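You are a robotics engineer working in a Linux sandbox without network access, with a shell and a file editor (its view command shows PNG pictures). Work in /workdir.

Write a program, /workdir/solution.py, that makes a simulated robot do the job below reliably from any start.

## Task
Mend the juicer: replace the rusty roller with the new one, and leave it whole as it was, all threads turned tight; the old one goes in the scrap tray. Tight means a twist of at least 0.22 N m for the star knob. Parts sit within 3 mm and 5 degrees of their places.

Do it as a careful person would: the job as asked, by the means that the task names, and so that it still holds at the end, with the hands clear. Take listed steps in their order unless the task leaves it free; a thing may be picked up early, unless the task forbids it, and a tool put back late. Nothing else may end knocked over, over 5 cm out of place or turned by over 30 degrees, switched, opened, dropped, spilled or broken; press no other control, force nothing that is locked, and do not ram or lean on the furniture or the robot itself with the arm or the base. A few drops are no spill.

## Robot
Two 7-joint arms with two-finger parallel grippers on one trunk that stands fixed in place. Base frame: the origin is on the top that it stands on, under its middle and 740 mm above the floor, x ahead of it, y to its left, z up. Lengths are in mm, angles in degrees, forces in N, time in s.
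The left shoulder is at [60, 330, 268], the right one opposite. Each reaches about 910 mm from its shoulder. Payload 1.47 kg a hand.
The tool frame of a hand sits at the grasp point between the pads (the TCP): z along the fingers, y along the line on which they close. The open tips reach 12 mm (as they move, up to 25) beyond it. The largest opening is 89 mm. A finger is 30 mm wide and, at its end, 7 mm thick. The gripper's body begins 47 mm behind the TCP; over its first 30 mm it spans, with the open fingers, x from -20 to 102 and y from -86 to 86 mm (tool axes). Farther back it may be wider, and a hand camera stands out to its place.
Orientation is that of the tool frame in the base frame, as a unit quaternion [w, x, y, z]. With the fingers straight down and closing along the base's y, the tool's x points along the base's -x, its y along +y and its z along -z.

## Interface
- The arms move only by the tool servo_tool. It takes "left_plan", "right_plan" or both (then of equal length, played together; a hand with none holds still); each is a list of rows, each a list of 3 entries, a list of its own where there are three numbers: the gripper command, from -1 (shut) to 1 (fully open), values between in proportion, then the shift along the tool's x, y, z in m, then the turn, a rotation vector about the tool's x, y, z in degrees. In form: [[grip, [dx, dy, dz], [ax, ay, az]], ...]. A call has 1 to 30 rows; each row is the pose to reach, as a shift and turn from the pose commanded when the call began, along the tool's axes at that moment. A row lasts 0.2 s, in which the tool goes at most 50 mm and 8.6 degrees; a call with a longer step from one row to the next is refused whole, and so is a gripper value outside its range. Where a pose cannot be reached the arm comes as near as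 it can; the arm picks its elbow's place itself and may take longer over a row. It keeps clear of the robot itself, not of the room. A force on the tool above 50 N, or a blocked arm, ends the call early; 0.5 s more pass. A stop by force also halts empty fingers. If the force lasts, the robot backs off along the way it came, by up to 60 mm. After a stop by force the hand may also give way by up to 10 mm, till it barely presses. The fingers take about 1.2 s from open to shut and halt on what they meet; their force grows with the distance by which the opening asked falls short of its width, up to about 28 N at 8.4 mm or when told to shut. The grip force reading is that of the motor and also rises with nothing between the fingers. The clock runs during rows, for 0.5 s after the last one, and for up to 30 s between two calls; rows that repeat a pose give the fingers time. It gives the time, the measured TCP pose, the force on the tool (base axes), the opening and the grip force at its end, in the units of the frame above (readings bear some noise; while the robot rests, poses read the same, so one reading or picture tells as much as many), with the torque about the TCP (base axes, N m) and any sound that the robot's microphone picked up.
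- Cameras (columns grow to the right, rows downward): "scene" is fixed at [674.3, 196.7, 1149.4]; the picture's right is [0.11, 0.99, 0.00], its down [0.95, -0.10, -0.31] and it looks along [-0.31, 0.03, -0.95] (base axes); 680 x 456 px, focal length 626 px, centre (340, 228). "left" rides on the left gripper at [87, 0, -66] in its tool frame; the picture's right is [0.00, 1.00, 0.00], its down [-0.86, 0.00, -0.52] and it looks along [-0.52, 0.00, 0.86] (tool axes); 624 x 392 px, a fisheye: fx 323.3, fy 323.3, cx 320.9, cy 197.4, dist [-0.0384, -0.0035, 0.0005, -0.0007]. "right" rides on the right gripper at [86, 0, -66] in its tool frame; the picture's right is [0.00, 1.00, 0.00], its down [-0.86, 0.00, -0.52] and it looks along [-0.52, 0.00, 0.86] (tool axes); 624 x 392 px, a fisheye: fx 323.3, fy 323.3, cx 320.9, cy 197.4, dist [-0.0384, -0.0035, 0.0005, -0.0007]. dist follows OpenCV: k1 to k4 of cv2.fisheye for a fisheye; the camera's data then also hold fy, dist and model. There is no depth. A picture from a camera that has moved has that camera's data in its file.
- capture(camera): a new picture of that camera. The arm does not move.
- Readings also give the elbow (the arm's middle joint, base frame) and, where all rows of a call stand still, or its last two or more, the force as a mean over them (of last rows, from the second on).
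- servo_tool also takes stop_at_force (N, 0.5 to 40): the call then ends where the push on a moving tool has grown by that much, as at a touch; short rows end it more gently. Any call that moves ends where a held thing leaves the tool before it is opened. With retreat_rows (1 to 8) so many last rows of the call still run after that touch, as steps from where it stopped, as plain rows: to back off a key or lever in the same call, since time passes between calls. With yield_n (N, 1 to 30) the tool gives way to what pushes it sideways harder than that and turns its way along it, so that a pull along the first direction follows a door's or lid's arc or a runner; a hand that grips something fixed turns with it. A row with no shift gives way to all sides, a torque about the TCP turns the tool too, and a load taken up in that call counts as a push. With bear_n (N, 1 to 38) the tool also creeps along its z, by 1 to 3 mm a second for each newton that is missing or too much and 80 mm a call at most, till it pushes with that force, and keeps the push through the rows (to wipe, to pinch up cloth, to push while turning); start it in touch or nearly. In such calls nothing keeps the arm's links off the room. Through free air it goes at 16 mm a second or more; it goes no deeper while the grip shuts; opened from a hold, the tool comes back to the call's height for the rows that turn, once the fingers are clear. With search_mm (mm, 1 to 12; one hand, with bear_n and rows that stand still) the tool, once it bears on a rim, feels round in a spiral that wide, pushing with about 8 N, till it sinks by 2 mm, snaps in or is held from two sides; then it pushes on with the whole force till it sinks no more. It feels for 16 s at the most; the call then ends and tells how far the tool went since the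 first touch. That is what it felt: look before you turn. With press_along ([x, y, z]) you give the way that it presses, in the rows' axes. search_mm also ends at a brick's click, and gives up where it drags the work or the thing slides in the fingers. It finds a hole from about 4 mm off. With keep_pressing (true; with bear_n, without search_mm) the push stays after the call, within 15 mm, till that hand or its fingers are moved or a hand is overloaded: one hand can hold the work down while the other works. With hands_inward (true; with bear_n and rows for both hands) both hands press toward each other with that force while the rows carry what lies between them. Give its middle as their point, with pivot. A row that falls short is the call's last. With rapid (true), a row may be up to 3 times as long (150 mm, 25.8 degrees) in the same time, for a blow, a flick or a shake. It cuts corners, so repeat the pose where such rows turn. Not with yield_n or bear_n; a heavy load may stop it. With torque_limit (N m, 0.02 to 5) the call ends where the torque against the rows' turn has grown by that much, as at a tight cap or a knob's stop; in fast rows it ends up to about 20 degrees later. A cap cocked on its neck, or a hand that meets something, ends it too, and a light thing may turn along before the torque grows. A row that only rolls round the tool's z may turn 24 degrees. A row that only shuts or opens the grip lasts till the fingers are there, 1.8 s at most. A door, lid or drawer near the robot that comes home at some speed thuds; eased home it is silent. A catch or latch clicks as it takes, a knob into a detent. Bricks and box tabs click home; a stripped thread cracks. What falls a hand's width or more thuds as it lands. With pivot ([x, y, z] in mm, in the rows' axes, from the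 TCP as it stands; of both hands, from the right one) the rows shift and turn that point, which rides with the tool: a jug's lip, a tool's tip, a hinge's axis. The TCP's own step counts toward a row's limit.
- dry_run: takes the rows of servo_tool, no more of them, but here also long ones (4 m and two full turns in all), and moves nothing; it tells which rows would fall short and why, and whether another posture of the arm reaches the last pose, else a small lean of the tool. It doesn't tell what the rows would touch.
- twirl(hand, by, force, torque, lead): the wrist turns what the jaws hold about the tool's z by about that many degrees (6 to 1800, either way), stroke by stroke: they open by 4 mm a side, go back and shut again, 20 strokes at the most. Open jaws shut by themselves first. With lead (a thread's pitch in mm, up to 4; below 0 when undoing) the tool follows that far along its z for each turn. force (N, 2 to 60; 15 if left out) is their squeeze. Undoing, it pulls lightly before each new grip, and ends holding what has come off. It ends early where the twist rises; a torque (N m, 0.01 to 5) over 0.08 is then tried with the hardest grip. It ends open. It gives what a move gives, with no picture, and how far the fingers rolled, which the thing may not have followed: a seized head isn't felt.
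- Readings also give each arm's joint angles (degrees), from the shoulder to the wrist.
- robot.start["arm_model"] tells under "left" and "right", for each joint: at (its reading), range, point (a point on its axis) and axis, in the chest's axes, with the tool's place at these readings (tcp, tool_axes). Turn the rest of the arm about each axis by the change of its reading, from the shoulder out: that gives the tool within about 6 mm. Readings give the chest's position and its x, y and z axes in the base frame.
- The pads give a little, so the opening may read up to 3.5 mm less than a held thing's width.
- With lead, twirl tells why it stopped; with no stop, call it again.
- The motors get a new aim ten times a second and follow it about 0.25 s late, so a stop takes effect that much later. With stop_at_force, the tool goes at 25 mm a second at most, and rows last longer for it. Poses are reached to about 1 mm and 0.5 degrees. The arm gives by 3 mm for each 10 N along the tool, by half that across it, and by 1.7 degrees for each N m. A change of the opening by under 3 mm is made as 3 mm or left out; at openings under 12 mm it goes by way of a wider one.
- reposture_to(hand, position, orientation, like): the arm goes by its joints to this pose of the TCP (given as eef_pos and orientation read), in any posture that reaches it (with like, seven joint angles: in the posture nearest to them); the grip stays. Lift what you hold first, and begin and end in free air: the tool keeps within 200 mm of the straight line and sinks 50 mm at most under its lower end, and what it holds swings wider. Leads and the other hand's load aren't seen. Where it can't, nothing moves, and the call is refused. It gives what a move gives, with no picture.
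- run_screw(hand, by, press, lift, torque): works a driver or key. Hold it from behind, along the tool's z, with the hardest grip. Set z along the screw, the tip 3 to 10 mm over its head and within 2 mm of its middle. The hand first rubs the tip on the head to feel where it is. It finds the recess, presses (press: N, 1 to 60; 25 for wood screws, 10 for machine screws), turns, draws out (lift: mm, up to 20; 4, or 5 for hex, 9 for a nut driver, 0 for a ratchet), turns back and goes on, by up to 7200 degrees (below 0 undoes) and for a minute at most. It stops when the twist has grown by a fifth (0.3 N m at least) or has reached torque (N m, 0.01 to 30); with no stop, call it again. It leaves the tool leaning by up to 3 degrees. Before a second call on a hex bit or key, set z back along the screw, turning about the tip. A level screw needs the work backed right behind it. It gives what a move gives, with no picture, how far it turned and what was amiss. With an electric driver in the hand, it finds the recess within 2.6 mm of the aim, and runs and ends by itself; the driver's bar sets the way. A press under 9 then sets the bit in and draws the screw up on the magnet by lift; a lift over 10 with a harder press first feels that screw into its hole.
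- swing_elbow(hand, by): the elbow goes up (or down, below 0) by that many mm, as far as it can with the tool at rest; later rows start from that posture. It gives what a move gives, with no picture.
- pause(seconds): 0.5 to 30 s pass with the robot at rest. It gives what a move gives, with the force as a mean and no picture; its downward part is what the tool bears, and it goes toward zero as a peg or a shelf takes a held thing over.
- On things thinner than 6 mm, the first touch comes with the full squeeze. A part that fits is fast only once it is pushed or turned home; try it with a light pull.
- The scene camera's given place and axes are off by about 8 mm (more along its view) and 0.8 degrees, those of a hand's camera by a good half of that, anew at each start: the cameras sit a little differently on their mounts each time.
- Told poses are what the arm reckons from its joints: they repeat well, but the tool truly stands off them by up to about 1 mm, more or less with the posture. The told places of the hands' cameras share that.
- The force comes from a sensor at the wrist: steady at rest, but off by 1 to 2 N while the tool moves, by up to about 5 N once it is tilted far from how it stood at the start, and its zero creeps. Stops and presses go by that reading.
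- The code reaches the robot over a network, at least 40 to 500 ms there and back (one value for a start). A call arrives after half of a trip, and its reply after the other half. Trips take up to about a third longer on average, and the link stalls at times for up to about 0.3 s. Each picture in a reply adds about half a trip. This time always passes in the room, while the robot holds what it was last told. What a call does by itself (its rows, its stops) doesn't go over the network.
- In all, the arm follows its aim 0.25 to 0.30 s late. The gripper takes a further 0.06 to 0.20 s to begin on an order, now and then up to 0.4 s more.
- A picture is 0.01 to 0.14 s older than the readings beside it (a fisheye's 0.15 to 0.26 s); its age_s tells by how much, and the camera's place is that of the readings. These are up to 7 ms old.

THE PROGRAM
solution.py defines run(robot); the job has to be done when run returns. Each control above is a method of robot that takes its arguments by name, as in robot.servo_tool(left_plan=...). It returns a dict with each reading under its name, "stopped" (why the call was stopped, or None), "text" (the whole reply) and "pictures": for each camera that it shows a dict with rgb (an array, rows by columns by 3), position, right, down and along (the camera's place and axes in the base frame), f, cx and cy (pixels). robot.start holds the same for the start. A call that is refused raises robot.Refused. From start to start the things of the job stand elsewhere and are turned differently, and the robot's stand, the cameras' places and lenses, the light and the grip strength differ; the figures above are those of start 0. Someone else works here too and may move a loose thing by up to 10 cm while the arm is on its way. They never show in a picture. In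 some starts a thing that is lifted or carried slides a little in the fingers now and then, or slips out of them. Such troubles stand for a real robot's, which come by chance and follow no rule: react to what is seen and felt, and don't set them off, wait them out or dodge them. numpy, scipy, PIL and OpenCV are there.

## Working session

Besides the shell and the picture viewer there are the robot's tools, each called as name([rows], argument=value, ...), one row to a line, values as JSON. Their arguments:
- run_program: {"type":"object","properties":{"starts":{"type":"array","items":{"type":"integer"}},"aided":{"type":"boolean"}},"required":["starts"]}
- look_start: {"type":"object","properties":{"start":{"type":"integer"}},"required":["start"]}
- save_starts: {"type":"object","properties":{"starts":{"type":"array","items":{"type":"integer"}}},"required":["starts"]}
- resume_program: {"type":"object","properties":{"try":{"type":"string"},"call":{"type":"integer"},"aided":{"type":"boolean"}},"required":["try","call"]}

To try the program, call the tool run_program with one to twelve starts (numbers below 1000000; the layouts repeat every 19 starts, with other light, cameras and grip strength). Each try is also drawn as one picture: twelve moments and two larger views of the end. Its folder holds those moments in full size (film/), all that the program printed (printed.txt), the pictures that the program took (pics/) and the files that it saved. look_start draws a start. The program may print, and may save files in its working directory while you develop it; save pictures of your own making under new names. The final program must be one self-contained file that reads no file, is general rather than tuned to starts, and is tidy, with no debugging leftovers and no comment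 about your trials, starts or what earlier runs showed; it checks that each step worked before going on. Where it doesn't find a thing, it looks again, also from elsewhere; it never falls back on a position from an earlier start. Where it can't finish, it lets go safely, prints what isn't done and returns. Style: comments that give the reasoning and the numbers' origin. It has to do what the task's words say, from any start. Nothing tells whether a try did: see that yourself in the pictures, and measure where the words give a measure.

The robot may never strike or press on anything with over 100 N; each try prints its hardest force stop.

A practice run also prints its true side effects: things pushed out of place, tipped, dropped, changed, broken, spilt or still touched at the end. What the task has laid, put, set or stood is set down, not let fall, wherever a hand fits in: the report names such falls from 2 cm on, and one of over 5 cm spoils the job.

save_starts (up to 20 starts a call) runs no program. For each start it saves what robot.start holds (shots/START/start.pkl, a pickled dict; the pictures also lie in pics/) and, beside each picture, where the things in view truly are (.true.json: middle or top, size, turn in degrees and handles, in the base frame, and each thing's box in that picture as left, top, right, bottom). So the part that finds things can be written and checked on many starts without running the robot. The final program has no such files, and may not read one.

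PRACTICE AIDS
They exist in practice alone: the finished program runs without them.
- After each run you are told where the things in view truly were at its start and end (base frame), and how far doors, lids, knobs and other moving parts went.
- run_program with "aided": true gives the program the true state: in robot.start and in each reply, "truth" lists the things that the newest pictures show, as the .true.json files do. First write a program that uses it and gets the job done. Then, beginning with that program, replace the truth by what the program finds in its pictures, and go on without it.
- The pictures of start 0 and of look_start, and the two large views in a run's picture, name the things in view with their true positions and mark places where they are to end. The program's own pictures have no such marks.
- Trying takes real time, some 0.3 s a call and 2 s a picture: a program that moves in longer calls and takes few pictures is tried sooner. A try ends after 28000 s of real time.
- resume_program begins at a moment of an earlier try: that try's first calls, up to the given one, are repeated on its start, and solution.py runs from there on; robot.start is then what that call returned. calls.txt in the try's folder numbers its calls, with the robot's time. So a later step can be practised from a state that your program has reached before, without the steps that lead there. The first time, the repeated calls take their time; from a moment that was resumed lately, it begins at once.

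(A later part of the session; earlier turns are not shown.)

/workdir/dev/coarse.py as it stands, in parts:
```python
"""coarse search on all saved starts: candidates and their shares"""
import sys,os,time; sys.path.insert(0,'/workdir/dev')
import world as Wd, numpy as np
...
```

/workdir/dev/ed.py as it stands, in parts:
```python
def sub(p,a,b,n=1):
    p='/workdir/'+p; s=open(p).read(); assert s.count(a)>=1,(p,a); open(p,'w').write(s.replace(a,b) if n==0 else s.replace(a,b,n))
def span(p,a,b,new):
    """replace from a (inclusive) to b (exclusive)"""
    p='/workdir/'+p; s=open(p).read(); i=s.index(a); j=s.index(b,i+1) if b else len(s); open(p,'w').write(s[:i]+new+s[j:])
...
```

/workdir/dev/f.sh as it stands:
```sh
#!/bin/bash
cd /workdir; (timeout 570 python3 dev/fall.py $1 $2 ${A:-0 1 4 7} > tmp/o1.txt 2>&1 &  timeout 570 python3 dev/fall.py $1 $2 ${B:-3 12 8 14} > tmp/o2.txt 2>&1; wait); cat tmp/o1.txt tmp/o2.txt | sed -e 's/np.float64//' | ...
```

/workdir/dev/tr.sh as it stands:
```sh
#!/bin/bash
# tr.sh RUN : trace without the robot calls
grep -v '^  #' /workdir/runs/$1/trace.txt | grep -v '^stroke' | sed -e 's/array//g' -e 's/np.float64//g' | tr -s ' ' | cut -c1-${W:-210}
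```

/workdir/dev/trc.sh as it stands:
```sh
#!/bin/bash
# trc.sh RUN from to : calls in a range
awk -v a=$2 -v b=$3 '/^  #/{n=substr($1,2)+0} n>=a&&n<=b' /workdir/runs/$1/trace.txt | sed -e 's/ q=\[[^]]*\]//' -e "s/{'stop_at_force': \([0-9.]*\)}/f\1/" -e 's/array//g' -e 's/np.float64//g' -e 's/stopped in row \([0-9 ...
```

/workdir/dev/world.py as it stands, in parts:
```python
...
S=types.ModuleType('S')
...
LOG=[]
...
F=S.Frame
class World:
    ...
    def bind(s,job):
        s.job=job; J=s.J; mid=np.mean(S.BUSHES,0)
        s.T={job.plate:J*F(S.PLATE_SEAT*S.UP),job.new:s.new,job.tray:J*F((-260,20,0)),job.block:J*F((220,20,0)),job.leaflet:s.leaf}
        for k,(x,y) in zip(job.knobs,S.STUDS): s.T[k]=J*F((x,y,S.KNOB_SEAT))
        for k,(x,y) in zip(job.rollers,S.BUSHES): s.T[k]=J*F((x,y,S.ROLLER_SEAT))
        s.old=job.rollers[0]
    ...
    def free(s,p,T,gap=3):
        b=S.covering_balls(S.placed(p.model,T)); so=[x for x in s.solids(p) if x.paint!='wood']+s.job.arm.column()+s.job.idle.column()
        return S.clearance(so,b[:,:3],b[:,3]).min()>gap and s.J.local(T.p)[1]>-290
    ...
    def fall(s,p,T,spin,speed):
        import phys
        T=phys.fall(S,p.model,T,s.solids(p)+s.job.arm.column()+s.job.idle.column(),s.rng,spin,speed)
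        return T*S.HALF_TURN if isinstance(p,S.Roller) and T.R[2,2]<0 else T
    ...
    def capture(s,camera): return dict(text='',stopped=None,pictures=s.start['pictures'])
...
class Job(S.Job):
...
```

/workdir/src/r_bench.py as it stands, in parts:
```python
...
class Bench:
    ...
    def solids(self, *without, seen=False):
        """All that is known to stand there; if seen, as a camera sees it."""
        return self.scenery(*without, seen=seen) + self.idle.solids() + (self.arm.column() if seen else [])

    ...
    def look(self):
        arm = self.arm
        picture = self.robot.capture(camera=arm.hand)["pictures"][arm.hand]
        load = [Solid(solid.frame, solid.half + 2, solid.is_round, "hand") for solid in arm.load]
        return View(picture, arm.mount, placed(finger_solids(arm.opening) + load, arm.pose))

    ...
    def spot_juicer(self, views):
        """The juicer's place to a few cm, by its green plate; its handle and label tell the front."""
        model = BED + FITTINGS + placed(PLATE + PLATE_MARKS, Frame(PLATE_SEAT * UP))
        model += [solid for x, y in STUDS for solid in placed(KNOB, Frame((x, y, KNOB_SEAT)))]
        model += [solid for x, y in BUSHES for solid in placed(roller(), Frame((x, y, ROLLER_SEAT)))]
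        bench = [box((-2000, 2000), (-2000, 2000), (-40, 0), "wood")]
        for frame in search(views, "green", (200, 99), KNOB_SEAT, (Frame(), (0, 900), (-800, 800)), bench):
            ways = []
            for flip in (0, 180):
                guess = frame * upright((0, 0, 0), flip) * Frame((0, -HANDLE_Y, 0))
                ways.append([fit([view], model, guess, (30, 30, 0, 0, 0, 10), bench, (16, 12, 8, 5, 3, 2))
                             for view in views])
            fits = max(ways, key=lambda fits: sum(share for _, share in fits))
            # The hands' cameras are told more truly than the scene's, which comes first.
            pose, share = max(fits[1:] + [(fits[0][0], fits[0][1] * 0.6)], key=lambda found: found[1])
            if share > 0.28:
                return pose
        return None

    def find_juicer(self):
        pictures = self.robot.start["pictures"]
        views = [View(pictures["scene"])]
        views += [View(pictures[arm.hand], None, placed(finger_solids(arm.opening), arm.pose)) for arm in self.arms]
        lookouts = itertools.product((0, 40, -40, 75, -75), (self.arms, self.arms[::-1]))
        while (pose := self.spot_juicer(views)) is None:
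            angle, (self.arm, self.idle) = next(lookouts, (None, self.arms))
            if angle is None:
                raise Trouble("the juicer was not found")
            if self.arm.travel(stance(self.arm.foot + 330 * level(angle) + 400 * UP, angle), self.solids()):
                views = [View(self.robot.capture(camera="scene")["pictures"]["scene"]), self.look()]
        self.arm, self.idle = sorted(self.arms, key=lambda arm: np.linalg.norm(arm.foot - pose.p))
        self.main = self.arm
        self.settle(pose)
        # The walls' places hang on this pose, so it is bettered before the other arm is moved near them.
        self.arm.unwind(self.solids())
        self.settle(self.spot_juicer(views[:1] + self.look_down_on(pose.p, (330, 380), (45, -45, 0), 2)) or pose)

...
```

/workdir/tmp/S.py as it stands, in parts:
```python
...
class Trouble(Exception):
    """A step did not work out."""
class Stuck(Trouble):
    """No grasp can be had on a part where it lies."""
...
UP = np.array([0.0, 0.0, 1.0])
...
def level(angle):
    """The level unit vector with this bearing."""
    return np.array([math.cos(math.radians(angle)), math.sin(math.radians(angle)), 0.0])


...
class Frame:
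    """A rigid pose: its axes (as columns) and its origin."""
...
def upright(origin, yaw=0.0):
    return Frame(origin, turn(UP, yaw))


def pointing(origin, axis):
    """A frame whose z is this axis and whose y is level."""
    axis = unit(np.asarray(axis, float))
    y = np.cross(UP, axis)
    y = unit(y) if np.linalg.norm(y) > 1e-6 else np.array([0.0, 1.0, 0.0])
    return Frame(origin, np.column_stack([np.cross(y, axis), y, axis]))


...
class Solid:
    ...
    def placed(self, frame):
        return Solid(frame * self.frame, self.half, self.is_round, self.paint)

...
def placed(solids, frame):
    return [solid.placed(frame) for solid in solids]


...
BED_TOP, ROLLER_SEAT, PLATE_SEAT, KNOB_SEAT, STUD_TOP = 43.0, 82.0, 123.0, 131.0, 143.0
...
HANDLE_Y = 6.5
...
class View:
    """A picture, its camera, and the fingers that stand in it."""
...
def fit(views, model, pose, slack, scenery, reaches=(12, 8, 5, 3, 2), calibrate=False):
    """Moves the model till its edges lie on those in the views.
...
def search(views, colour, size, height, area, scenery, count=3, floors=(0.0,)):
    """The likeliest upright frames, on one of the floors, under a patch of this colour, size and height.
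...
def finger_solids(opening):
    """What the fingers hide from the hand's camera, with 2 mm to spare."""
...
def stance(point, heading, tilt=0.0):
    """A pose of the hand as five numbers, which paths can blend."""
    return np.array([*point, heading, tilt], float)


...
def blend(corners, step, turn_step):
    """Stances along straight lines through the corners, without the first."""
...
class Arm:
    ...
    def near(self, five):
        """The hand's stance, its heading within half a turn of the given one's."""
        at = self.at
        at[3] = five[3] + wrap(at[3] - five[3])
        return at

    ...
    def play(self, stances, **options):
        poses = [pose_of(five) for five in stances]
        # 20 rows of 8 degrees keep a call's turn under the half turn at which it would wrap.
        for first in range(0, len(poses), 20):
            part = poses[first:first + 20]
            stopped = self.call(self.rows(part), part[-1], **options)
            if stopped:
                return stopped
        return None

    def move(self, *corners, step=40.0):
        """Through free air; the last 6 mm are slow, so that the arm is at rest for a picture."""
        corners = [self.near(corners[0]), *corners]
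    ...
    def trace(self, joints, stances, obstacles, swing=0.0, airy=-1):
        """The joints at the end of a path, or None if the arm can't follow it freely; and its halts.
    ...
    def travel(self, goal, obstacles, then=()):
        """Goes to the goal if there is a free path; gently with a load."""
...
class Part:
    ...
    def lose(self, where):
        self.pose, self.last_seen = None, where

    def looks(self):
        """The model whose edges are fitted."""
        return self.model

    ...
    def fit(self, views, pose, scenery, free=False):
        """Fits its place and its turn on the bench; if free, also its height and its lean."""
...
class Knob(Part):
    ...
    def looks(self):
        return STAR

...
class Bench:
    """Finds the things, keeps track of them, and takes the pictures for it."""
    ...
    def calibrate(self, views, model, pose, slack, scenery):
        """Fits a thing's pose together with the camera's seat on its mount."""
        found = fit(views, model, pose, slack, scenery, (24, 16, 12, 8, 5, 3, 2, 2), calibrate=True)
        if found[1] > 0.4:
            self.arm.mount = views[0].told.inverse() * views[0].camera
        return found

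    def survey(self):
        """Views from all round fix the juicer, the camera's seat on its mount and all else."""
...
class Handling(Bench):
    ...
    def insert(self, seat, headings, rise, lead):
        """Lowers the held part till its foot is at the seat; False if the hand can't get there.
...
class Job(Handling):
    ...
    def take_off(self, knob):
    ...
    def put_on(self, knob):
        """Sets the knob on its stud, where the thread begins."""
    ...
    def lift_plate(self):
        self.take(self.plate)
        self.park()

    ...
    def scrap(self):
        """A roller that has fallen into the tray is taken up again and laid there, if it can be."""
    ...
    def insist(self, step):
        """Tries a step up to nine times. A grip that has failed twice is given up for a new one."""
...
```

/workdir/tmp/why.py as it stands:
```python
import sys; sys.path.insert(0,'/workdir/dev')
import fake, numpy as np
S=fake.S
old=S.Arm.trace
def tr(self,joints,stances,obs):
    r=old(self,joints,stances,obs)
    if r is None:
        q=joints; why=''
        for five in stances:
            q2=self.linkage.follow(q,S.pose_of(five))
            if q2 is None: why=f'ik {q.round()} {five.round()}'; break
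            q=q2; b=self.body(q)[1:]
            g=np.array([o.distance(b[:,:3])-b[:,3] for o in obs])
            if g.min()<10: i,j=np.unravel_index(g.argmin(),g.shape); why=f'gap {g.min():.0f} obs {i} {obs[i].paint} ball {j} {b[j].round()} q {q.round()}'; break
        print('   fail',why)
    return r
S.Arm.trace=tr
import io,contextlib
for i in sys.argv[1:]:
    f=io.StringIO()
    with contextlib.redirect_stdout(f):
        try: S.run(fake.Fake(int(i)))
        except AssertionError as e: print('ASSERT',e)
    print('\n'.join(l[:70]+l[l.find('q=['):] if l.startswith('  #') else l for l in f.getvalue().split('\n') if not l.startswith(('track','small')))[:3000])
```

```bash
cd /workdir && W=250 dev/trc.sh 030_start26 246 264; python3 dev/logs.py 030_start26 3 0.7 252-259 2>&1 | tail -2
```

```text
 #247 t=476.5 reach_for/go_above/travel/move l n=9 p=[175.7 12.1 158. ] h=-41.9 ti=34.9 F=[-0.2 0.4 -0.2] T=[-0.07 -0.02 -0.01] op=54.0 gf=0.0
 #248 reposture_to t=477.5 reach_for/go_above/travel/swing_elbow l n=0 {'position': [175.78942943668636, 12.066512145056876, 158.00613482761318], 'orientation': [0.10703308863337063, 0.8902362615343384, -0.34236955280422227, 0.2807247867567143], 'lik
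 #249 reposture_to t=478.7 reach_for/go_above/travel/swing_elbow l n=0 {'position': [175.78942943668636, 12.066512145056876, 158.00613482761318], 'orientation': [0.10703308863337063, 0.8902362615343384, -0.34236955280422227, 0.2807247867567143], 'lik
 #251 t=480.2 reach_for/go_above/travel/move l n=4 p=[175.9 11.9 85.5] h=-42.2 ti=35.1 F=[0.1 0.2 0.1] T=[-0.02 0.04 -0.01] op=54.0 gf=0.0
 #253 capture {'camera': 'left'} fit_new_roller/reach_for/descend/look
locate new roller 1 4 [0.66, 0.66, 0.25, 0.18] (([216.65, 135.9 , 22. ]), ([-0.07, -1. , 0. ]), -171.3) 0.2 err [-1. 0.7 -0. ] roller tilt 90
 #254 t=482.8 fit_new_roller/reach_for/descend/feel l n=7 f5.0 p=[176. 12. 61.6] h=-42.2 ti=35.1 F=[-0.2 0.01 -0.26] T=[-0.06 -0.04 0. ] op=54.0 gf=0.0
 #255 capture {'camera': 'left'} fit_new_roller/reach_for/descend/look
locate new roller 1 4 [0.76, 0.38, 0.2, 0.16] (([216.69, 136.02, 22. ]), ([-0.07, -1. , 0. ]), -173.0) 0.1 err [-0.9 0.5 -0. ] roller tilt 90
 #256 t=485.3 fit_new_roller/reach_for/descend/feel l n=7 f5.0 p=[175.9 12.5 36.3] h=-42.2 ti=35.1 F=[-0.16 0.06 -0.29] T=[-0.01 -0.03 0.02] op=54.0 gf=0.0
 #257 t=487.3 fit_new_roller/pick_up/grip l n=1 p=[175.7 12.3 36.7] h=-42.0 ti=35.1 F=[-0.63 0.65 2.48] T=[-0.15 -0.21 0.08] op=43.3 gf=27.3
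grip new roller [-0.27 0. 17.79] [-0.82 0. -0.58]
 held err [ 0.85 -0.12 0.6 ] tilt 90 slant 54.8
 #258 t=489.9 fit_new_roller/pick_up/lift/feel l n=10 f18.0 p=[176. 12.9 76.2] h=-41.9 ti=35.0 F=[-0.23 -0.05 -5.17] T=[0. 0. 0.01] op=43.3 gf=27.7
 #259 reposture_to t=491.2 insert/go_above/travel/swing_elbow l n=0 {'position': [175.8723007122073, 12.09132028995073, 75.92552304549866], 'orientation': [0.10781301380842459, 0.8903109623043877, -0.3419391942219127, 0.2807139681402558], 'like': [77
 #261 t=494.2 insert/go_above/travel/move l n=11 p=[148.6 39.1 125.1] h=-39.7 ti=-2.1 F=[-0.2 0. -5.4] T=[-0.01 -0.04 0. ] op=43.3 gf=26.8
 #262 reposture_to t=495.4 insert/go_above/travel/swing_elbow l n=0 {'position': [148.61921785767876, 39.02824992340845, 125.06424453354101], 'orientation': [-0.0060730151066100075, 0.9407410676893628, -0.33854130318783665, -0.018951202760611977], 'l
 #263 reposture_to t=496.6 insert/go_above/travel/swing_elbow l n=0 {'position': [148.61921785767876, 39.02824992340845, 125.06424453354101], 'orientation': [-0.0060730151066100075, 0.9407410676893628, -0.33854130318783665, -0.018951202760611977], 'l
```

View /workdir/tmp/a.png

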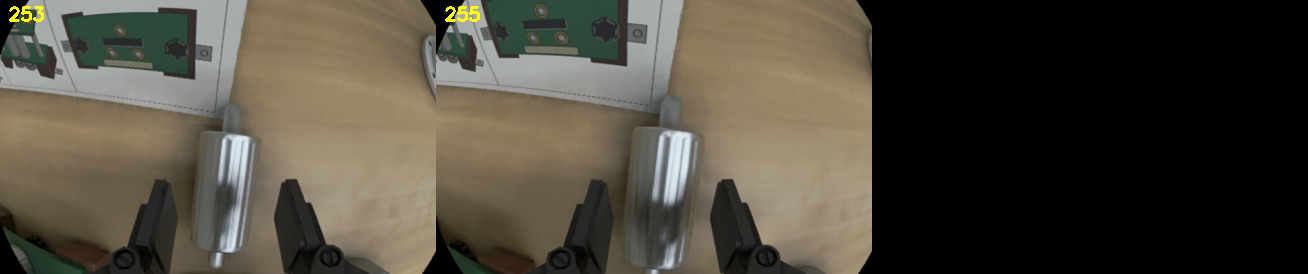

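```bash
cd /workdir && cat > tmp/p6.py <<'EOF'
import sys; sys.path.insert(0,'/workdir/dev')
from ed import *
span(R,'''        for frame in search(views, "green"''','''        self.arm, self.idle = sorted(self.arms''','''        patches = search(views, "green", (200, 99), KNOB_SEAT, (Frame(), (0, 900), (-800, 800)), bench)
        # Where an arm hides some of the plate, its patch is a poor guess; a fit draws it in from 20 mm and 10 degrees.
        nudges = [(0, 0, 0)] + [(x, y, by) for by in (0, -18, 18) for x, y in ((-35, 0), (35, 0), (0, -25), (0, 25))]
        best, shares = [], [0.0]
        for (x, y, by), patch in itertools.product(nudges, patches):
            for flip in (0, 180):
                guess = patch * upright((x, y, 0), by + flip) * Frame((0, -HANDLE_Y, 0))
                fits = [fit([view], model, guess, (30, 30, 0, 0, 0, 10), bench, (16, 12, 8, 5, 3, 2)) for view in views]
                if sum(share for _, share in fits) > sum(shares):
                    best, shares = fits, [share for _, share in fits]
            if np.mean(shares) > 0.55:
                break
        if max(shares) < 0.5:
            return None
        # The hands' cameras are told more truly than the scene's, which comes first.
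        return best[np.argmax([0.6 * shares[0], *shares[1:]])][0]

    def find_juicer(self):
        pictures = self.robot.start["pictures"]
        views = [View(pictures["scene"])]
        views += [View(pictures[arm.hand], None, placed(finger_solids(arm.opening), arm.pose)) for arm in self.arms]
        lookouts = itertools.product((15, 75, -45), (self.arms, self.arms[::-1]))
        while (pose := self.spot_juicer(views)) is None:
            angle, (self.arm, self.idle) = next(lookouts, (None, self.arms))
            if angle is None:
                raise Trouble("the juicer was not found")
            # Till the walls are known, the hands keep low and to the space in front of the robot's middle.
            inward = -np.sign(self.arm.foot[1])
            goal = stance(self.arm.foot + 270 * level(inward * 45) + 330 * UP, inward * angle)
            if self.arm.travel(goal, self.solids()):
                views = [View(self.robot.capture(camera="scene")["pictures"]["scene"]), *views[1:][-1:], self.look()]
''')
EOF
cat dev/ed.py; python3 tmp/p6.py && sed -n '/def spot_juicer/,/def settle/p' src/r_bench.py
```

```text
def sub(p,a,b,n=1):
    p='/workdir/'+p; s=open(p).read(); assert s.count(a)>=1,(p,a); open(p,'w').write(s.replace(a,b) if n==0 else s.replace(a,b,n))
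def span(p,a,b,new):
    """replace from a (inclusive) to b (exclusive)"""
    p='/workdir/'+p; s=open(p).read(); i=s.index(a); j=s.index(b,i+1) if b else len(s); open(p,'w').write(s[:i]+new+s[j:])
K,M,P,R,T,F,B,G='src/k_kin.py','src/m_arm.py','src/p_parts.py','src/r_bench.py','src/t_job.py','src/f_vision.py','src/b_things.py','src/a_geometry.py'
    def spot_juicer(self, views):
        """The juicer's place to a few cm, by its green plate; its handle and label tell the front."""
        model = BED + FITTINGS + placed(PLATE + PLATE_MARKS, Frame(PLATE_SEAT * UP))
        model += [solid for x, y in STUDS for solid in placed(KNOB, Frame((x, y, KNOB_SEAT)))]
        model += [solid for x, y in BUSHES for solid in placed(roller(), Frame((x, y, ROLLER_SEAT)))]
        bench = [box((-2000, 2000), (-2000, 2000), (-40, 0), "wood")]
        patches = search(views, "green", (200, 99), KNOB_SEAT, (Frame(), (0, 900), (-800, 800)), bench)
        # Where an arm hides some of the plate, its patch is a poor guess; a fit draws it in from 20 mm and 10 degrees.
        nudges = [(0, 0, 0)] + [(x, y, by) for by in (0, -18, 18) for x, y in ((-35, 0), (35, 0), (0, -25), (0, 25))]
        best, shares = [], [0.0]
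        for (x, y, by), patch in itertools.product(nudges, patches):
            for flip in (0, 180):
                guess = patch * upright((x, y, 0), by + flip) * Frame((0, -HANDLE_Y, 0))
                fits = [fit([view], model, guess, (30, 30, 0, 0, 0, 10), bench, (16, 12, 8, 5, 3, 2)) for view in views]
                if sum(share for _, share in fits) > sum(shares):
                    best, shares = fits, [share for _, share in fits]
            if np.mean(shares) > 0.55:
                break
        if max(shares) < 0.5:
            return None
        # The hands' cameras are told more truly than the scene's, which comes first.
        return best[np.argmax([0.6 * shares[0], *shares[1:]])][0]

    def find_juicer(self):
        pictures = self.robot.start["pictures"]
        views = [View(pictures["scene"])]
        views += [View(pictures[arm.hand], None, placed(finger_solids(arm.opening), arm.pose)) for arm in self.arms]
        lookouts = itertools.product((15, 75, -45), (self.arms, self.arms[::-1]))
        while (pose := self.spot_juicer(views)) is None:
            angle, (self.arm, self.idle) = next(lookouts, (None, self.arms))
            if angle is None:
                raise Trouble("the juicer was not found")
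            # Till the walls are known, the hands keep low and to the space in front of the robot's middle.
            inward = -np.sign(self.arm.foot[1])
            goal = stance(self.arm.foot + 270 * level(inward * 45) + 330 * UP, inward * angle)
            if self.arm.travel(goal, self.solids()):
                views = [View(self.robot.capture(camera="scene")["pictures"]["scene"]), *views[1:][-1:], self.look()]
        self.arm, self.idle = sorted(self.arms, key=lambda arm: np.linalg.norm(arm.foot - pose.p))
        self.main = self.arm
        self.settle(pose)
        # The walls' places hang on this pose, so it is bettered before the other arm is moved near them.
        self.arm.unwind(self.solids())
        self.settle(self.spot_juicer(views[:1] + self.look_down_on(pose.p, (330, 380), (45, -45, 0), 2)) or pose)

    def settle(self, pose):
```

```bash
cd /workdir && python3 - <<'EOF'
import sys; sys.path.insert(0,'/workdir/dev')
from ed import *
sub(R,''', *views[1:][-1:], self.look()]''',''', self.look()]''')
sub('dev/coarse.py',"    log=[]\n","    views=views[:int(os.environ.get('NV',3))]; log=[]\n")
EOF
for nv in 3 1; do (NV=$nv python3 dev/coarse.py 0 > tmp/o1.txt & NV=$nv python3 dev/coarse.py 1 > tmp/o2.txt; wait); echo NV=$nv; cat tmp/o1.txt tmp/o2.txt | sort -n | tr -d ',()' | awk '{e=$3+0; if ($3=="None" || e>18 || $4>2 || $4<-2) print $1,$2,$3,$4,$(NF-1),$NF}' | cut -c1-100;  cat tmp/o1.txt tmp/o2.txt | awk '{t=$NF+0; if (t>2) n++; if (t>m) m=t} END{print n, "slow; max", m}'; done
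```

```text
NV=3
12 slow; max 20.5
NV=1
1 1 25.0 -0.4 0.42 0.3s
5 5 39.0 -0.9 0.45 0.3s
6 6 48.0 -0.4 0.53 0.3s
7 7 None good 0.22 6.9s
12 12 21.0 -0.4 0.51 0.3s
15 15 26.0 0.9 0.48 0.5s
16 16 21.0 -0.1 0.46 0.3s
24 5 33.0 1.2 0.42 7.4s
82 6 19.0 -0.7 0.37 0.3s
107 12 19.0 -0.2 0.54 0.3s
201 11 35.0 1.4 0.42 0.3s
209 0 26.0 0.7 0.62 0.3s
211 2 28.0 1.4 0.47 0.3s
217 8 20.0 0.4 0.44 0.3s
220 11 19.0 -0.3 0.35 0.3s
222 13 22.0 0.1 0.34 5.5s
223 14 32.0 -0.5 0.48 0.3s
224 15 35.0 0.1 0.34 0.3s
226 17 20.0 2.2 0.38 7.0s
231 3 19.0 0.1 0.52 0.3s
233 5 23.0 -0.0 0.33 0.3s
234 6 21.0 0.5 0.56 0.3s
235 7 23.0 0.7 0.37 0.7s
236 8 19.0 -1.4 0.48 0.4s
242 14 45.0 1.2 0.33 0.3s
243 15 25.0 0.6 0.35 0.5s
246 18 21.0 0.3 0.33 2.5s
247 0 22.0 0.1 0.55 0.3s
249 2 19.0 0.5 0.4 0.3s
250 3 26.0 1.1 0.39 0.3s
254 7 31.0 0.9 0.4 0.3s
260 13 19.0 0.1 0.58 0.6s
266 0 25.0 -0.1 0.46 0.3s
268 2 20.0 0.2 0.57 0.3s
271 5 20.0 -0.3 0.28 0.3s
276 10 23.0 -1.7 0.38 0.3s
277 11 33.0 1.1 0.45 0.3s
278 12 20.0 -0.4 0.55 0.3s
7 slow; max 7.4
```

```bash
cd /workdir && python3 - <<'EOF'
import sys; sys.path.insert(0,'/workdir/dev')
from ed import *
sub(M,'''        if stopped:
            raise Trouble(f"a move through free air ended early ({stopped})")''','''        if stopped:
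            # Whatever is in the way, the way back is free.
            came = np.argmin([np.linalg.norm(self.near(five) - five) for five in stances])
            back = (corners[:1] + stances)[max(came - 2, 0)]
            self.play(blend([self.near(back), back], step, 8.0))
            raise Trouble(f"a move through free air ended early ({stopped})")''')
EOF
cat dev/fall.py; cat dev/why.py | head -30
```

```text
"""fall.py kind trials layouts... : recovery from physical drops (kind 1 knob, 2 plate, 3 rusty, 4 new)"""
import sys; sys.path.insert(0,'/workdir/dev')
import world as Wd, numpy as np, time, copy, os
from world import S,F,World,Job,LOG
kind,N=int(sys.argv[1]),int(sys.argv[2]); seed=int(os.environ.get('SEED',0)); only=os.environ.get('ONLY')
bad=tot=0
for i in map(int,sys.argv[3:]):
    W=Wd.W=World(i,seed*100+i); job=Job(W); W.bind(job); job.survey(); J=W.J
    if kind>1:
        for k in job.knobs: job.take_off(k)
        job.lift_plate()
    if kind>3: job.scrap()
    base=(W,job)
    for n in range(N):
        if only and n!=int(only): continue
        W,job=copy.deepcopy(base); Wd.W=W; rng=W.rng=np.random.default_rng([seed,i,n]); LOG.clear(); W.worst=(1e9,''); t0=W.state['t']; c0=time.time()
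        u=rng.uniform(0,1)
        if kind==1:
            p=job.knobs[n%2]; a=W.T[p].p.copy(); b=next(job.free_spots(p)).p if rng.random()<.7 else J((rng.uniform(-200,200),rng.choice([-130,130]),0))
            T=S.upright((a+(b-a)*u)*(1,1,0)+rng.uniform(165,190)*S.UP); step=lambda: job.put_on(p)
        elif kind==2:
            p=job.plate; a=p.home.p; b=W.T[p].p; T=S.upright((a+(b-a)*u)*(1,1,0)+168*S.UP,p.home.yaw+u*S.wrap(W.T[p].yaw-p.home.yaw)); step=job.refit_plate
        elif kind==3:
            p=job.old; a=p.home.p; b=J((-230,20,0)); T=S.hand_pose((a+(b-a)*u)*(1,1,0)+240*S.UP,rng.uniform(0,360),30*u); step=job.scrap; p.grip=F()
        else:
            p=job.new; a=job.old.home.p; b=W.T[p].p; T=S.hand_pose((a+(b-a)*u)*(1,1,0)+230*S.UP,rng.uniform(0,360),rng.uniform(0,5)); step=job.fit_new_roller; p.grip=F()
        W.T[p]=W.fall(p,T,1.0 if kind==1 else 0.3,0.06); p.lose(T.p); q=J.local(W.T[p].p); ax=J.R.T@W.T[p].R[:,2]
        try: job.insist(step); res='ok'
        except S.Trouble as e: res=f'FAILED {e}'
        tot+=1; bad+=res!='ok'
        if res!='ok' or W.worst[0]<0 or Wd.V or len(LOG)>2: print(i,n,q,ax,res,f"t={W.state['t']-t0:.0f} cpu={time.time()-c0:.0f} tr={len(LOG)}",W.worst if W.worst[0]<0 else '','' if np.linalg.norm(J.local(W.T[p].p)-q)<1 or res=='ok' else f'now {J.local(W.T[p].p)} {J.R.T@W.T[p].R[:,2]}',flush=True)
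print('failed',bad,'of',tot)
"""why.py start kind x y z ax ay az [noplate]"""
import sys; sys.path.insert(0,'/workdir/dev')
import world as Wd, numpy as np, collections, itertools
from world import S,F,World,Job
i,kind=int(sys.argv[1]),int(sys.argv[2]); v=list(map(float,sys.argv[3:9]))
W=Wd.W=World(i); job=Job(W); W.bind(job); job.survey(); J=W.J
for k in job.knobs: k.pose=None
if 'noplate' in sys.argv: job.plate.pose=None
p={1:job.knobs[0],3:job.old,4:job.new}[kind]; p.pose=J*S.pointing(v[:3],v[3:]); arm=job.arm; ob=job.solids()
for rough in (False,True):
    p.rough=rough; g=p.rough_grasps(arm) if rough else p.grasps(arm)
    if not g: continue
    gap=arm.gaps(g,ob,p.opening,[]); ok=[x for x,y in zip(g,gap) if y>=2.5]; sp=[x for x in ok if arm.spans([x])]
    up=[x for x in sp if arm.gaps(S.blend([x,S.raised(x,p.rise)],8.,8.),ob,p.opening,[]).min()>=2.5]
    rt=list(itertools.islice(arm.approaches(up,p.rise,ob,p.opening,[]),3))
    print('rough',rough,len(g),'gap',len(ok),'best',gap.max().round(1),'span',len(sp),'vertical',len(up),'route',len(rt))
    for x in (up or sp)[:3]: print('   ',J.local(x[:3]),round(S.wrap(x[3]-J.yaw)),x[4])
```

```bash
cd /workdir && A="1 4" B="7 14" dev/f.sh 1 14 | tail -40
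```

```text
4 2 [-15.9 -68.8 21.5] [-0.2 1. -0.2] FAILED the star knob is out of reach t=245 cpu=14 tr=9 
4 10 [-105. -77.7 -0. ] [ 0. -0. 1.] FAILED the star knob is out of reach t=254 cpu=11 tr=9 
4 11 [433.4 402.7 17.5] [ 1. -0. 0.] FAILED the star knob was not found t=2960 cpu=75 tr=9 
failed 3 of 28
14 11 [ 22.2 -86.9 -0. ] [-0. -0. 1.] FAILED the star knob is out of reach t=292 cpu=15 tr=9 
failed 1 of 28
```

```bash
cd /workdir && grep -h "TROUBLE" runs/030_start*/trace.txt | grep -v "free air" | cut -c1-150; cat > dev/at.py <<'EOF'
"""at.py start kind x y z ax ay az : recovery with a part at this place (juicer frame)"""
import sys; sys.path.insert(0,'/workdir/dev')
import world as Wd, numpy as np, time
from world import S,F,World,Job,LOG
i,kind=int(sys.argv[1]),int(sys.argv[2]); v=list(map(float,sys.argv[3:9]))
W=Wd.W=World(i); job=Job(W); W.bind(job); job.survey(); J=W.J
if kind>1:
    for k in job.knobs: job.take_off(k)
    job.lift_plate()
if kind>3: job.scrap()
p={1:job.knobs[0],3:job.old,4:job.new}[kind]; W.T[p]=J*S.pointing(v[:3],v[3:]); p.lose(W.T[p].p); p.grip=F(); t0=W.state['t']; W.worst=(1e9,'')
ho=job.hand_over; n=[0]
def h(pt): n[0]+=1; ho(pt)
job.hand_over=h
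try: job.insist({1:lambda: job.put_on(p),3:job.scrap,4:job.fit_new_roller}[kind]); res='ok'
except S.Trouble as e: res=f'FAILED {e}'
print(i,v,res,f"t={W.state['t']-t0:.0f} handovers={n[0]}",W.worst,LOG[:3])
EOF
for a in "14 1 -98 -114 16.5 1 0 0" "14 1 -98 -114 16.5 0 1 0" "6 1 -238 289 17 1 0 0" "6 1 -400 250 17 0 1 0" "1 1 450 300 17 1 0 0" "1 4 480 100 22 1 0 0" "6 3 -450 -50 22 0 1 0"; do timeout 200 python3 dev/at.py $a | cut -c1-330; done
```

```text
TROUBLE the fingers did not shut on the star knob ['<lambda>', 'screw_on', 'put_on', 'take', 'pick_up']
TROUBLE the star knob did not go into its place ['<lambda>', 'screw_on', 'put_on', 'insert']
TROUBLE the thing slipped out of the fingers ['refit_plate', 'insert', 'go_above', 'travel', 'move', 'play', 'call']
14 [-98.0, -114.0, 16.5, 1.0, 0.0, 0.0] FAILED the star knob is out of reach t=573 handovers=17 (np.float64(10.2), 'arm h/hand_over/travel/move/play') ["TROUBLE the star knob is out of reach ['<lambda>', 'put_on', 'stand_up', 'take', 'fetch', 'move_into_open', 'take']", "TROUBLE the star knob is out of reach ['<lambda>', 'put_on
14 [-98.0, -114.0, 16.5, 0.0, 1.0, 0.0] FAILED the star knob is out of reach t=277 handovers=0 (np.float64(23.1), 'hand inspect/look_down_on/travel/move/play') ["TROUBLE the star knob is out of reach ['<lambda>', 'put_on', 'stand_up', 'take']", "TROUBLE the star knob is out of reach ['<lambda>', 'put_on', 'stand_up', 'take']", "
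6 [-238.0, 289.0, 17.0, 1.0, 0.0, 0.0] ok t=137 handovers=0 (np.float64(4.0), 'hand stand_up/park/touch_down/feel/play') []
6 [-400.0, 250.0, 17.0, 0.0, 1.0, 0.0] ok t=171 handovers=0 (np.float64(4.0), 'hand stand_up/park/touch_down/feel/play') []
1 [450.0, 300.0, 17.0, 1.0, 0.0, 0.0] FAILED the star knob was not found t=1143 handovers=0 (np.float64(17.0), 'hand seek/look_down_on/travel/move/play') ["TROUBLE the star knob was not found ['<lambda>', 'put_on', 'stand_up', 'seek']", "TROUBLE the star knob was not found ['<lambda>', 'put_on', 'stand_up', 'seek']", "TROUBLE th
1 [480.0, 100.0, 22.0, 1.0, 0.0, 0.0] ok t=106 handovers=0 (np.float64(4.2), 'hand fit_new_roller/reach_for/descend/feel/play') []Traceback (most recent call last):
  File "/workdir/dev/at.py", line 15, in <module>
    try: job.insist({1:lambda: job.put_on(p),3:job.scrap,4:job.fit_new_roller}[kind]); res='ok'
         ~~~~~~~~~~^^^^^^^^^^^^^^^^^^^^^^^^^^^^^^^^^^^^^^^^^^^^^^^^^^^^^^^^^^^^^^^^^^
  File "/workdir/tmp/S.py", line 2134, in insist
    return step()
  File "/workdir/tmp/S.py", line 2082, in scrap
    self.move_into_open(part)
    ~~~~~~~~~~~~~~~~~~~^^^^^^
  File "/workdir/tmp/S.py", line 1637, in move_into_open
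    self.take(part)
    ~~~~~~~~~^^^^^^
  File "/workdir/tmp/S.py", line 1613, in take
    if not (self.reach_for(part) or self.reach_for(part, rough=True) or self.fetch(part) and self.reach_for(part)):
                                                                        ~~~~~~~~~~^^^^^^
  File "/workdir/tmp/S.py", line 1630, in fetch
    self.calibrate(views, part.looks(), part.pose, (3, 3, 3, 0, 0, 0), self.solids(part, seen=True))
    ~~~~~~~~~~~~~~^^^^^^^^^^^^^^^^^^^^^^^^^^^^^^^^^^^^^^^^^^^^^^^^^^^^^^^^^^^^^^^^^^^^^^^^^^^^^^^^^^
  File "/workdir/tmp/S.py", line 1497, in calibrate
    self.arm.mount = views[0].told.inverse() * views[0].camera
                     ~~~~~^^^
IndexError: list index out of range
```

```bash
cd /workdir && python3 - <<'EOF'
import sys; sys.path.insert(0,'/workdir/dev')
from ed import *
sub(T,'''        self.calibrate(views, part.looks(), part.pose, (3, 3, 3, 0, 0, 0), self.solids(part, seen=True))
''','''        if not views:
            raise Stuck(part)
        self.calibrate(views, part.looks(), part.pose, (3, 3, 3, 0, 0, 0), self.solids(part, seen=True))
''')
sub('dev/fall.py',"        try: job.insist(step); res='ok'","        HO[0]=0\n        try: job.insist(step); res='ok'")
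sub('dev/fall.py',"bad=tot=0\n","bad=tot=0; HO=[0]; _h=S.Bench.hand_over\ndef h(s,p): HO[0]+=1; _h(s,p)\nS.Bench.hand_over=h\n")
sub('dev/fall.py',"or len(LOG)>2: print(i,n,","or len(LOG)>2 or HO[0]: print(i,n,'HO',HO[0],")
EOF
cat > tmp/big.sh <<'EOF'
cd /workdir
(for k in 1 3; do SEED=5 python3 dev/fall.py $k 24 0 1 4 7 9; done > tmp/b1.txt 2>&1 &
for k in 1 4; do SEED=5 python3 dev/fall.py $k 24 3 12 6 8 14; done > tmp/b2.txt 2>&1; wait)
cat tmp/b1.txt tmp/b2.txt | sed -e 's/np.float64//' | tr -s ' ' | cut -c1-170
EOF
bash tmp/big.sh
```

```text
Still running in the background as job /tmp/bash_jobs.1000/939743073498 (pid 11055).
```

```bash
cd /workdir && grep -l "did not go into\|did not shut" runs/030_start*/trace.txt; for r in $(grep -l "did not go into\|did not shut" runs/030_start*/trace.txt | cut -d/ -f2); do echo == $r; dev/tr.sh $r | grep -v "^on" | grep -B9 -A9 "TROUBLE" | sed -e 's/^locate //' | cut -c1-200; done
```

```text
runs/030_start242/trace.txt
== 030_start242
in hand cheek plate [ 0. 0. -0.01] 0.94 | [ 0.01 -0.12 -0.18] [-0.04 0.06 0. ] 0.94
 held err [ 0.23 -0.18 0.57] tilt 0 slant 0.3
depth 0.32717398097440764 [-0.33 -0.04 0.33]
cheek plate 1 1 [0.86] (([ -0.11, -0.13, 123. ]), ([0., 0., 1.]), -0.4) 0.4 err [-0.3 -0. -0. ] green tilt 0
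STEP tightening the first star knob
star knob 1 3 [0.32, 0.0, 0.0] (([-313.63, 243.77, 0. ]), ([0., 0., 1.]), 85.7) 85.4 err [-5.7 1.6 -1. ] star k tilt 58
star knob 1 3 [0.27, 0.27, 0.18] (([-316.09, 238.22, 0. ]), ([0., 0., 1.]), 139.8) 6.1 err [-11.4 -0.6 -1. ] star k tilt 58
star knob 1 4 [0.27, 0.26, 0.0, 0.0] (([-314.98, 238.49, 0. ]), ([0., 0., 1.]), 141.1) 1.1 err [-10.4 -1.2 -1. ] star k tilt 58
star knob 1 2 [0.26, 0.25] (([-313.01, 238.47, 0. ]), ([0., 0., 1.]), 42.3) 2.0 err [-9.1 -2.6 -1. ] star k tilt 58
TROUBLE the fingers did not shut on the star knob ['<lambda>', 'screw_on', 'put_on', 'take', 'pick_up']
star knob 2 46 [0.77, 0.77, 0.77, 0.41, 0.38] (([-304.45, 253.33, 6.91]), ([-0.53, -0.67, 0.52]), -60.2) None err [-0.4 -0.5 -0.8] star k tilt 58
star knob 3 11 [0.43, 0.38, 0.38, 0.11, 0.1] (([-316.61, 238.59, 0. ]), ([0., 0., 1.]), 48.2) 20.3 err [-7.5 -1. -1. ] star k tilt 58
star knob 1 3 [0.25, 0.23, 0.17] (([-319.24, 234.67, 0. ]), ([0., 0., 1.]), 95.9) 4.7 err [-12.2 -1.9 -1. ] star k tilt 58
star knob 2 46 [0.8, 0.8, 0.79, 0.79, 0.79] (([-304.4 , 253.15, 5.87]), ([-0.53, -0.66, 0.53]), -62.2) None err [-0.4 -0.6 -1.7] star k tilt 58
star knob 3 11 [0.56, 0.56, 0.42, 0.41, 0.41] (([-303.85, 253.33, 5.87]), ([-0.53, -0.66, 0.53]), -62.3) 0.6 err [ 0.2 -0.8 -1.7] star k tilt 58
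star knob 1 2 [0.69, 0.46] (([-304.95, 253.08, 5.87]), ([-0.51, -0.67, 0.53]), -60.9) 1.1 err [-0.8 -0.5 -1.7] star k tilt 58
star knob 1 2 [0.59, 0.34] (([-305.22, 252.86, 5.87]), ([-0.51, -0.67, 0.53]), -60.8) 0.3 err [-1.1 -0.5 -1.7] star k tilt 58
grip star knob [ 1.21 -0.09 38.32] [-0.13 0. -0.99]
 held err [ 2.02 0.45 -0.18] tilt 58 slant 7.6
in hand star knob [ 0. 0. -2.59] 0.6 | [ 0.39 -0. -2.86] [0.01 1.75 0.03] 0.83
 held err [-4.81 0.39 7.79] tilt 1 slant 5.9
in hand star knob [0. 0. 0.06] 0.68 | [-0.28 -0.12 -0.57] [-0.04 1.08 0.01] 0.62
 held err [-4.9 0.07 7.56] tilt 0 slant 5.9
depth 12.93080126161081 [ 0.53 0.47 12.93]
searched 7.93080126161081 [5.53 1.87 7.93]
TROUBLE the star knob did not go into its place ['<lambda>', 'screw_on', 'put_on', 'insert']
parked star knob 9.430801261610739 [65.13 -5.88]
star knob 1 4 [0.6, 0.58, 0.0, 0.0] (([-297.71, 154.43, 0. ]), ([0., 0., 1.]), 104.8) 6.1 err [-0.7 -0.8 0. ] star k tilt 0
star knob 1 4 [0.65, 0.63, 0.0, 0.0] (([-297.43, 154.26, 0. ]), ([0., 0., 1.]), 106.3) 0.3 err [-0.7 -1.1 0. ] star k tilt 0
star knob 1 3 [0.62, 0.62, 0.0] (([-297.99, 154.3 , 0. ]), ([0., 0., 1.]), 48.3) 0.6 err [-1. -0.7 0. ] star k tilt 0
grip star knob [ 0.6 0.02 29.8 ] [-0. -0. -1.]
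 held err [ 0.62 -0.31 -0. ] tilt 0 slant 0.1
in hand star knob [ 0. 0. -0.3] 0.96 | [ 0.67 -0.02 0.61] [ 0.01 0.04 -0.15] 0.98
 held err [ 0.82 -0.25 -0.8 ] tilt 0 slant 0.1
in hand star knob [ 0. 0. -0.1] 0.93 | [ 0.62 -0.06 0.78] [-0.01 0.26 -0.14] 0.95
```

```bash
cd /workdir && cat > tmp/s9.py <<'EOF'
import re,glob,numpy as np,collections
D=collections.defaultdict(list)
for f in glob.glob('runs/0[23][0-9]_start*/trace.txt'):
    for l in open(f):
        l=l.replace('array','').replace('np.float64','')
        m=re.match(r'locate (.*?) (\d+) (\d+) \[([\d.]+).*?\(\(\[(.*?)\]\).* err \[(.*?)\] (\S+).*tilt (\d+)',l)
        if not m: continue
        name,nv,share=m[1],int(m[2]),float(m[4]); p=np.array([float(x) for x in m[5].split(',')]); e=np.linalg.norm([float(x) for x in m[6].split()])
        D[name,'1' if nv==1 else 'n','juicer' if p[2]>75 else 'bench'].append((share,e,f.split('/')[1]))
for k in sorted(D):
    g=sorted(s for s,e,_ in D[k] if e<3.5); b=sorted((s for s,e,_ in D[k] if e>6),reverse=True)
    print(k,len(g),'good low',g[:7],'| bad',len(b),b[:9])
EOF
python3 tmp/s9.py
```

```text
('cheek plate', '1', 'bench') 96 good low [0.74, 0.75, 0.75, 0.77, 0.78, 0.79, 0.79] | bad 3 [0.83, 0.83, 0.77]
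('cheek plate', '1', 'juicer') 91 good low [0.79, 0.81, 0.81, 0.82, 0.82, 0.82, 0.82] | bad 0 []
('cheek plate', 'n', 'bench') 12 good low [0.81, 0.84, 0.84, 0.85, 0.89, 0.9, 0.91] | bad 0 []
('cheek plate', 'n', 'juicer') 2 good low [0.8, 0.83] | bad 0 []
('new roller', '1', 'bench') 96 good low [0.56, 0.59, 0.59, 0.59, 0.6, 0.6, 0.6] | bad 6 [0.84, 0.83, 0.8, 0.71, 0.68, 0.67]
('new roller', '1', 'juicer') 28 good low [0.51, 0.57, 0.59, 0.62, 0.63, 0.63, 0.64] | bad 0 []
('new roller', 'n', 'bench') 53 good low [0.62, 0.62, 0.63, 0.64, 0.66, 0.68, 0.69] | bad 5 [0.72, 0.64, 0.6, 0.35, 0.32]
('rusty roller', '1', 'bench') 65 good low [0.38, 0.42, 0.43, 0.43, 0.47, 0.47, 0.47] | bad 29 [0.46, 0.46, 0.45, 0.45, 0.44, 0.44, 0.43, 0.42, 0.42]
('rusty roller', '1', 'juicer') 62 good low [0.73, 0.74, 0.74, 0.76, 0.76, 0.77, 0.78] | bad 0 []
('rusty roller', 'n', 'bench') 141 good low [0.65, 0.65, 0.66, 0.66, 0.66, 0.66, 0.66] | bad 1 [0.93]
('star knob', '1', 'bench') 221 good low [0.38, 0.4, 0.4, 0.41, 0.46, 0.47, 0.49] | bad 27 [0.89, 0.89, 0.85, 0.83, 0.81, 0.8, 0.77, 0.74, 0.74]
('star knob', '1', 'juicer') 283 good low [0.45, 0.52, 0.54, 0.54, 0.56, 0.57, 0.57] | bad 3 [0.8, 0.76, 0.67]
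('star knob', 'n', 'bench') 156 good low [0.49, 0.52, 0.52, 0.52, 0.53, 0.56, 0.58] | bad 40 [0.94, 0.91, 0.91, 0.91, 0.91, 0.9, 0.89, 0.86, 0.84]
('star knob', 'n', 'juicer') 10 good low [0.68, 0.69, 0.72, 0.76, 0.76, 0.77, 0.79] | bad 11 [0.29, 0.25, 0.24, 0.24, 0.23, 0.23, 0.21, 0.21, 0.21]
```

```bash
cd /workdir; ls /tmp/bash_jobs.1000/939743073498; cat tmp/b1.txt tmp/b2.txt | sed -e 's/np.float64//' | tr -s ' ' | cut -c1-170
```

```text
pid
stderr
stdout
waiter
0 16 HO 0 [-43.7 -37.6 7.8] [ 0.6 -0.6 0.5] FAILED the star knob is out of reach t=235 cpu=22 tr=9 
4 2 HO 2 [-129.5 -62.1 -0. ] [-0. -0. 1.] ok t=163 cpu=26 tr=0 
4 13 HO 0 [-58.7 414.3 9.8] [0.5 0.7 0.5] FAILED the star knob is out of reach t=434 cpu=24 tr=9 
4 14 HO 0 [ 3.4 54.4 17.5] [1. 0.2 0. ] FAILED the star knob is out of reach t=213 cpu=20 tr=9 
9 0 HO 0 [-34. -66.4 27.7] [-0.3 0.8 -0.4] FAILED the star knob is out of reach t=243 cpu=12 tr=9 
9 11 HO 0 [ 5.2 -68.9 20.6] [ 0.2 1. -0.1] FAILED the star knob is out of reach t=392 cpu=16 tr=9 
9 14 HO 2 [-120.9 -50.7 7.8] [-0.4 -0.7 0.5] ok t=222 cpu=14 tr=0 
failed 5 of 120
0 22 HO 2 [-150.9 155. 22. ] [-0.9 0.4 0. ] ok t=276 cpu=58 tr=0 
1 5 HO 0 [-157.3 -53.2 29. ] [0.7 0.7 0.2] FAILED the rusty roller is out of reach t=324 cpu=12 tr=9 
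1 10 HO 17 [ 0. -83.3 22. ] [-0.9 0.4 0. ] FAILED the rusty roller is out of reach t=813 cpu=24 tr=9 ((-8.1), 'hand <module>/insist/recover/feel/play') 
1 23 HO 0 [ 16.9 -87.3 22.1] [ 0.8 -0.6 0. ] FAILED the rusty roller is out of reach t=339 cpu=8 tr=9 
4 21 HO 2 [-151.7 -48.6 22. ] [0.4 0.9 0. ] ok t=279 cpu=16 tr=1 ((-10.8), 'hand <module>/insist/recover/feel/play') 
7 9 HO 5 [ 62.2 -92.1 22.1] [-0.9 -0.5 0. ] FAILED the rusty roller is out of reach t=489 cpu=15 tr=9 
7 18 HO 17 [ 2.2 -101.3 22. ] [ 0.9 -0.5 0. ] FAILED the rusty roller is out of reach t=671 cpu=23 tr=9 ((-19.5), 'hand <module>/insist/recover/feel/play') 
7 19 HO 0 [ 51.8 -77.7 22. ] [1. 0.2 0. ] FAILED the rusty roller is out of reach t=377 cpu=8 tr=9 
7 22 HO 5 [ 63.7 -73.5 22.1] [1. 0.1 0. ] FAILED there is no room to put the rusty roller down t=222 cpu=793 tr=9 ((-1.7), 'hand <module>/insist/recover/feel/play') now [
9 12 HO 0 [-109.3 -88.3 22. ] [ 1. -0.2 0. ] FAILED the rusty roller is out of reach t=419 cpu=9 tr=9 
9 15 HO 2 [-378.5 4.8 22.1] [0. 1. 0.] ok t=485 cpu=121 tr=8 
failed 8 of 120
3 13 HO 0 [-26.1 55.1 7.8] [-0.5 0.7 0.5] FAILED the star knob is out of reach t=260 cpu=13 tr=9 
12 3 HO 17 [ 31.5 -67.4 7.8] [-0.4 0.7 0.5] FAILED the star knob is out of reach t=681 cpu=33 tr=9 
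12 8 HO 2 [ 99.8 -107.2 27. ] [ 0. 0. -1.] ok t=284 cpu=13 tr=0 
6 14 HO 0 [-106.7 -80.4 31.9] [-0. 0.7 -0.8] FAILED the star knob is out of reach t=302 cpu=11 tr=9 
8 4 HO 2 [-150.8 24.7 27. ] [-0. -0. -1.] ok t=261 cpu=14 tr=0 
8 6 HO 13 [-118. -109.4 7.8] [-0.9 -0.1 0.5] FAILED the star knob is out of reach t=552 cpu=43 tr=9 ((-6.3), 'hand <module>/insist/recover/feel/play') 
8 12 HO 0 [-128.4 -97.7 17.5] [ 0. -1. 0.] FAILED the star knob is out of reach t=320 cpu=9 tr=9 
14 16 HO 0 [56.7 65.9 14.4] [-1. -0.1 0.2] FAILED the star knob is out of reach t=251 cpu=21 tr=9 
failed 6 of 120
3 11 HO 0 [-96.2 89.1 22. ] [-1. -0.1 0. ] FAILED the new roller is out of reach t=295 cpu=8 tr=9 
3 15 HO 0 [ 797.8 151.6 -312.4] [0.1 1. 0.1] FAILED the new roller was not found t=2453 cpu=156 tr=9 
```

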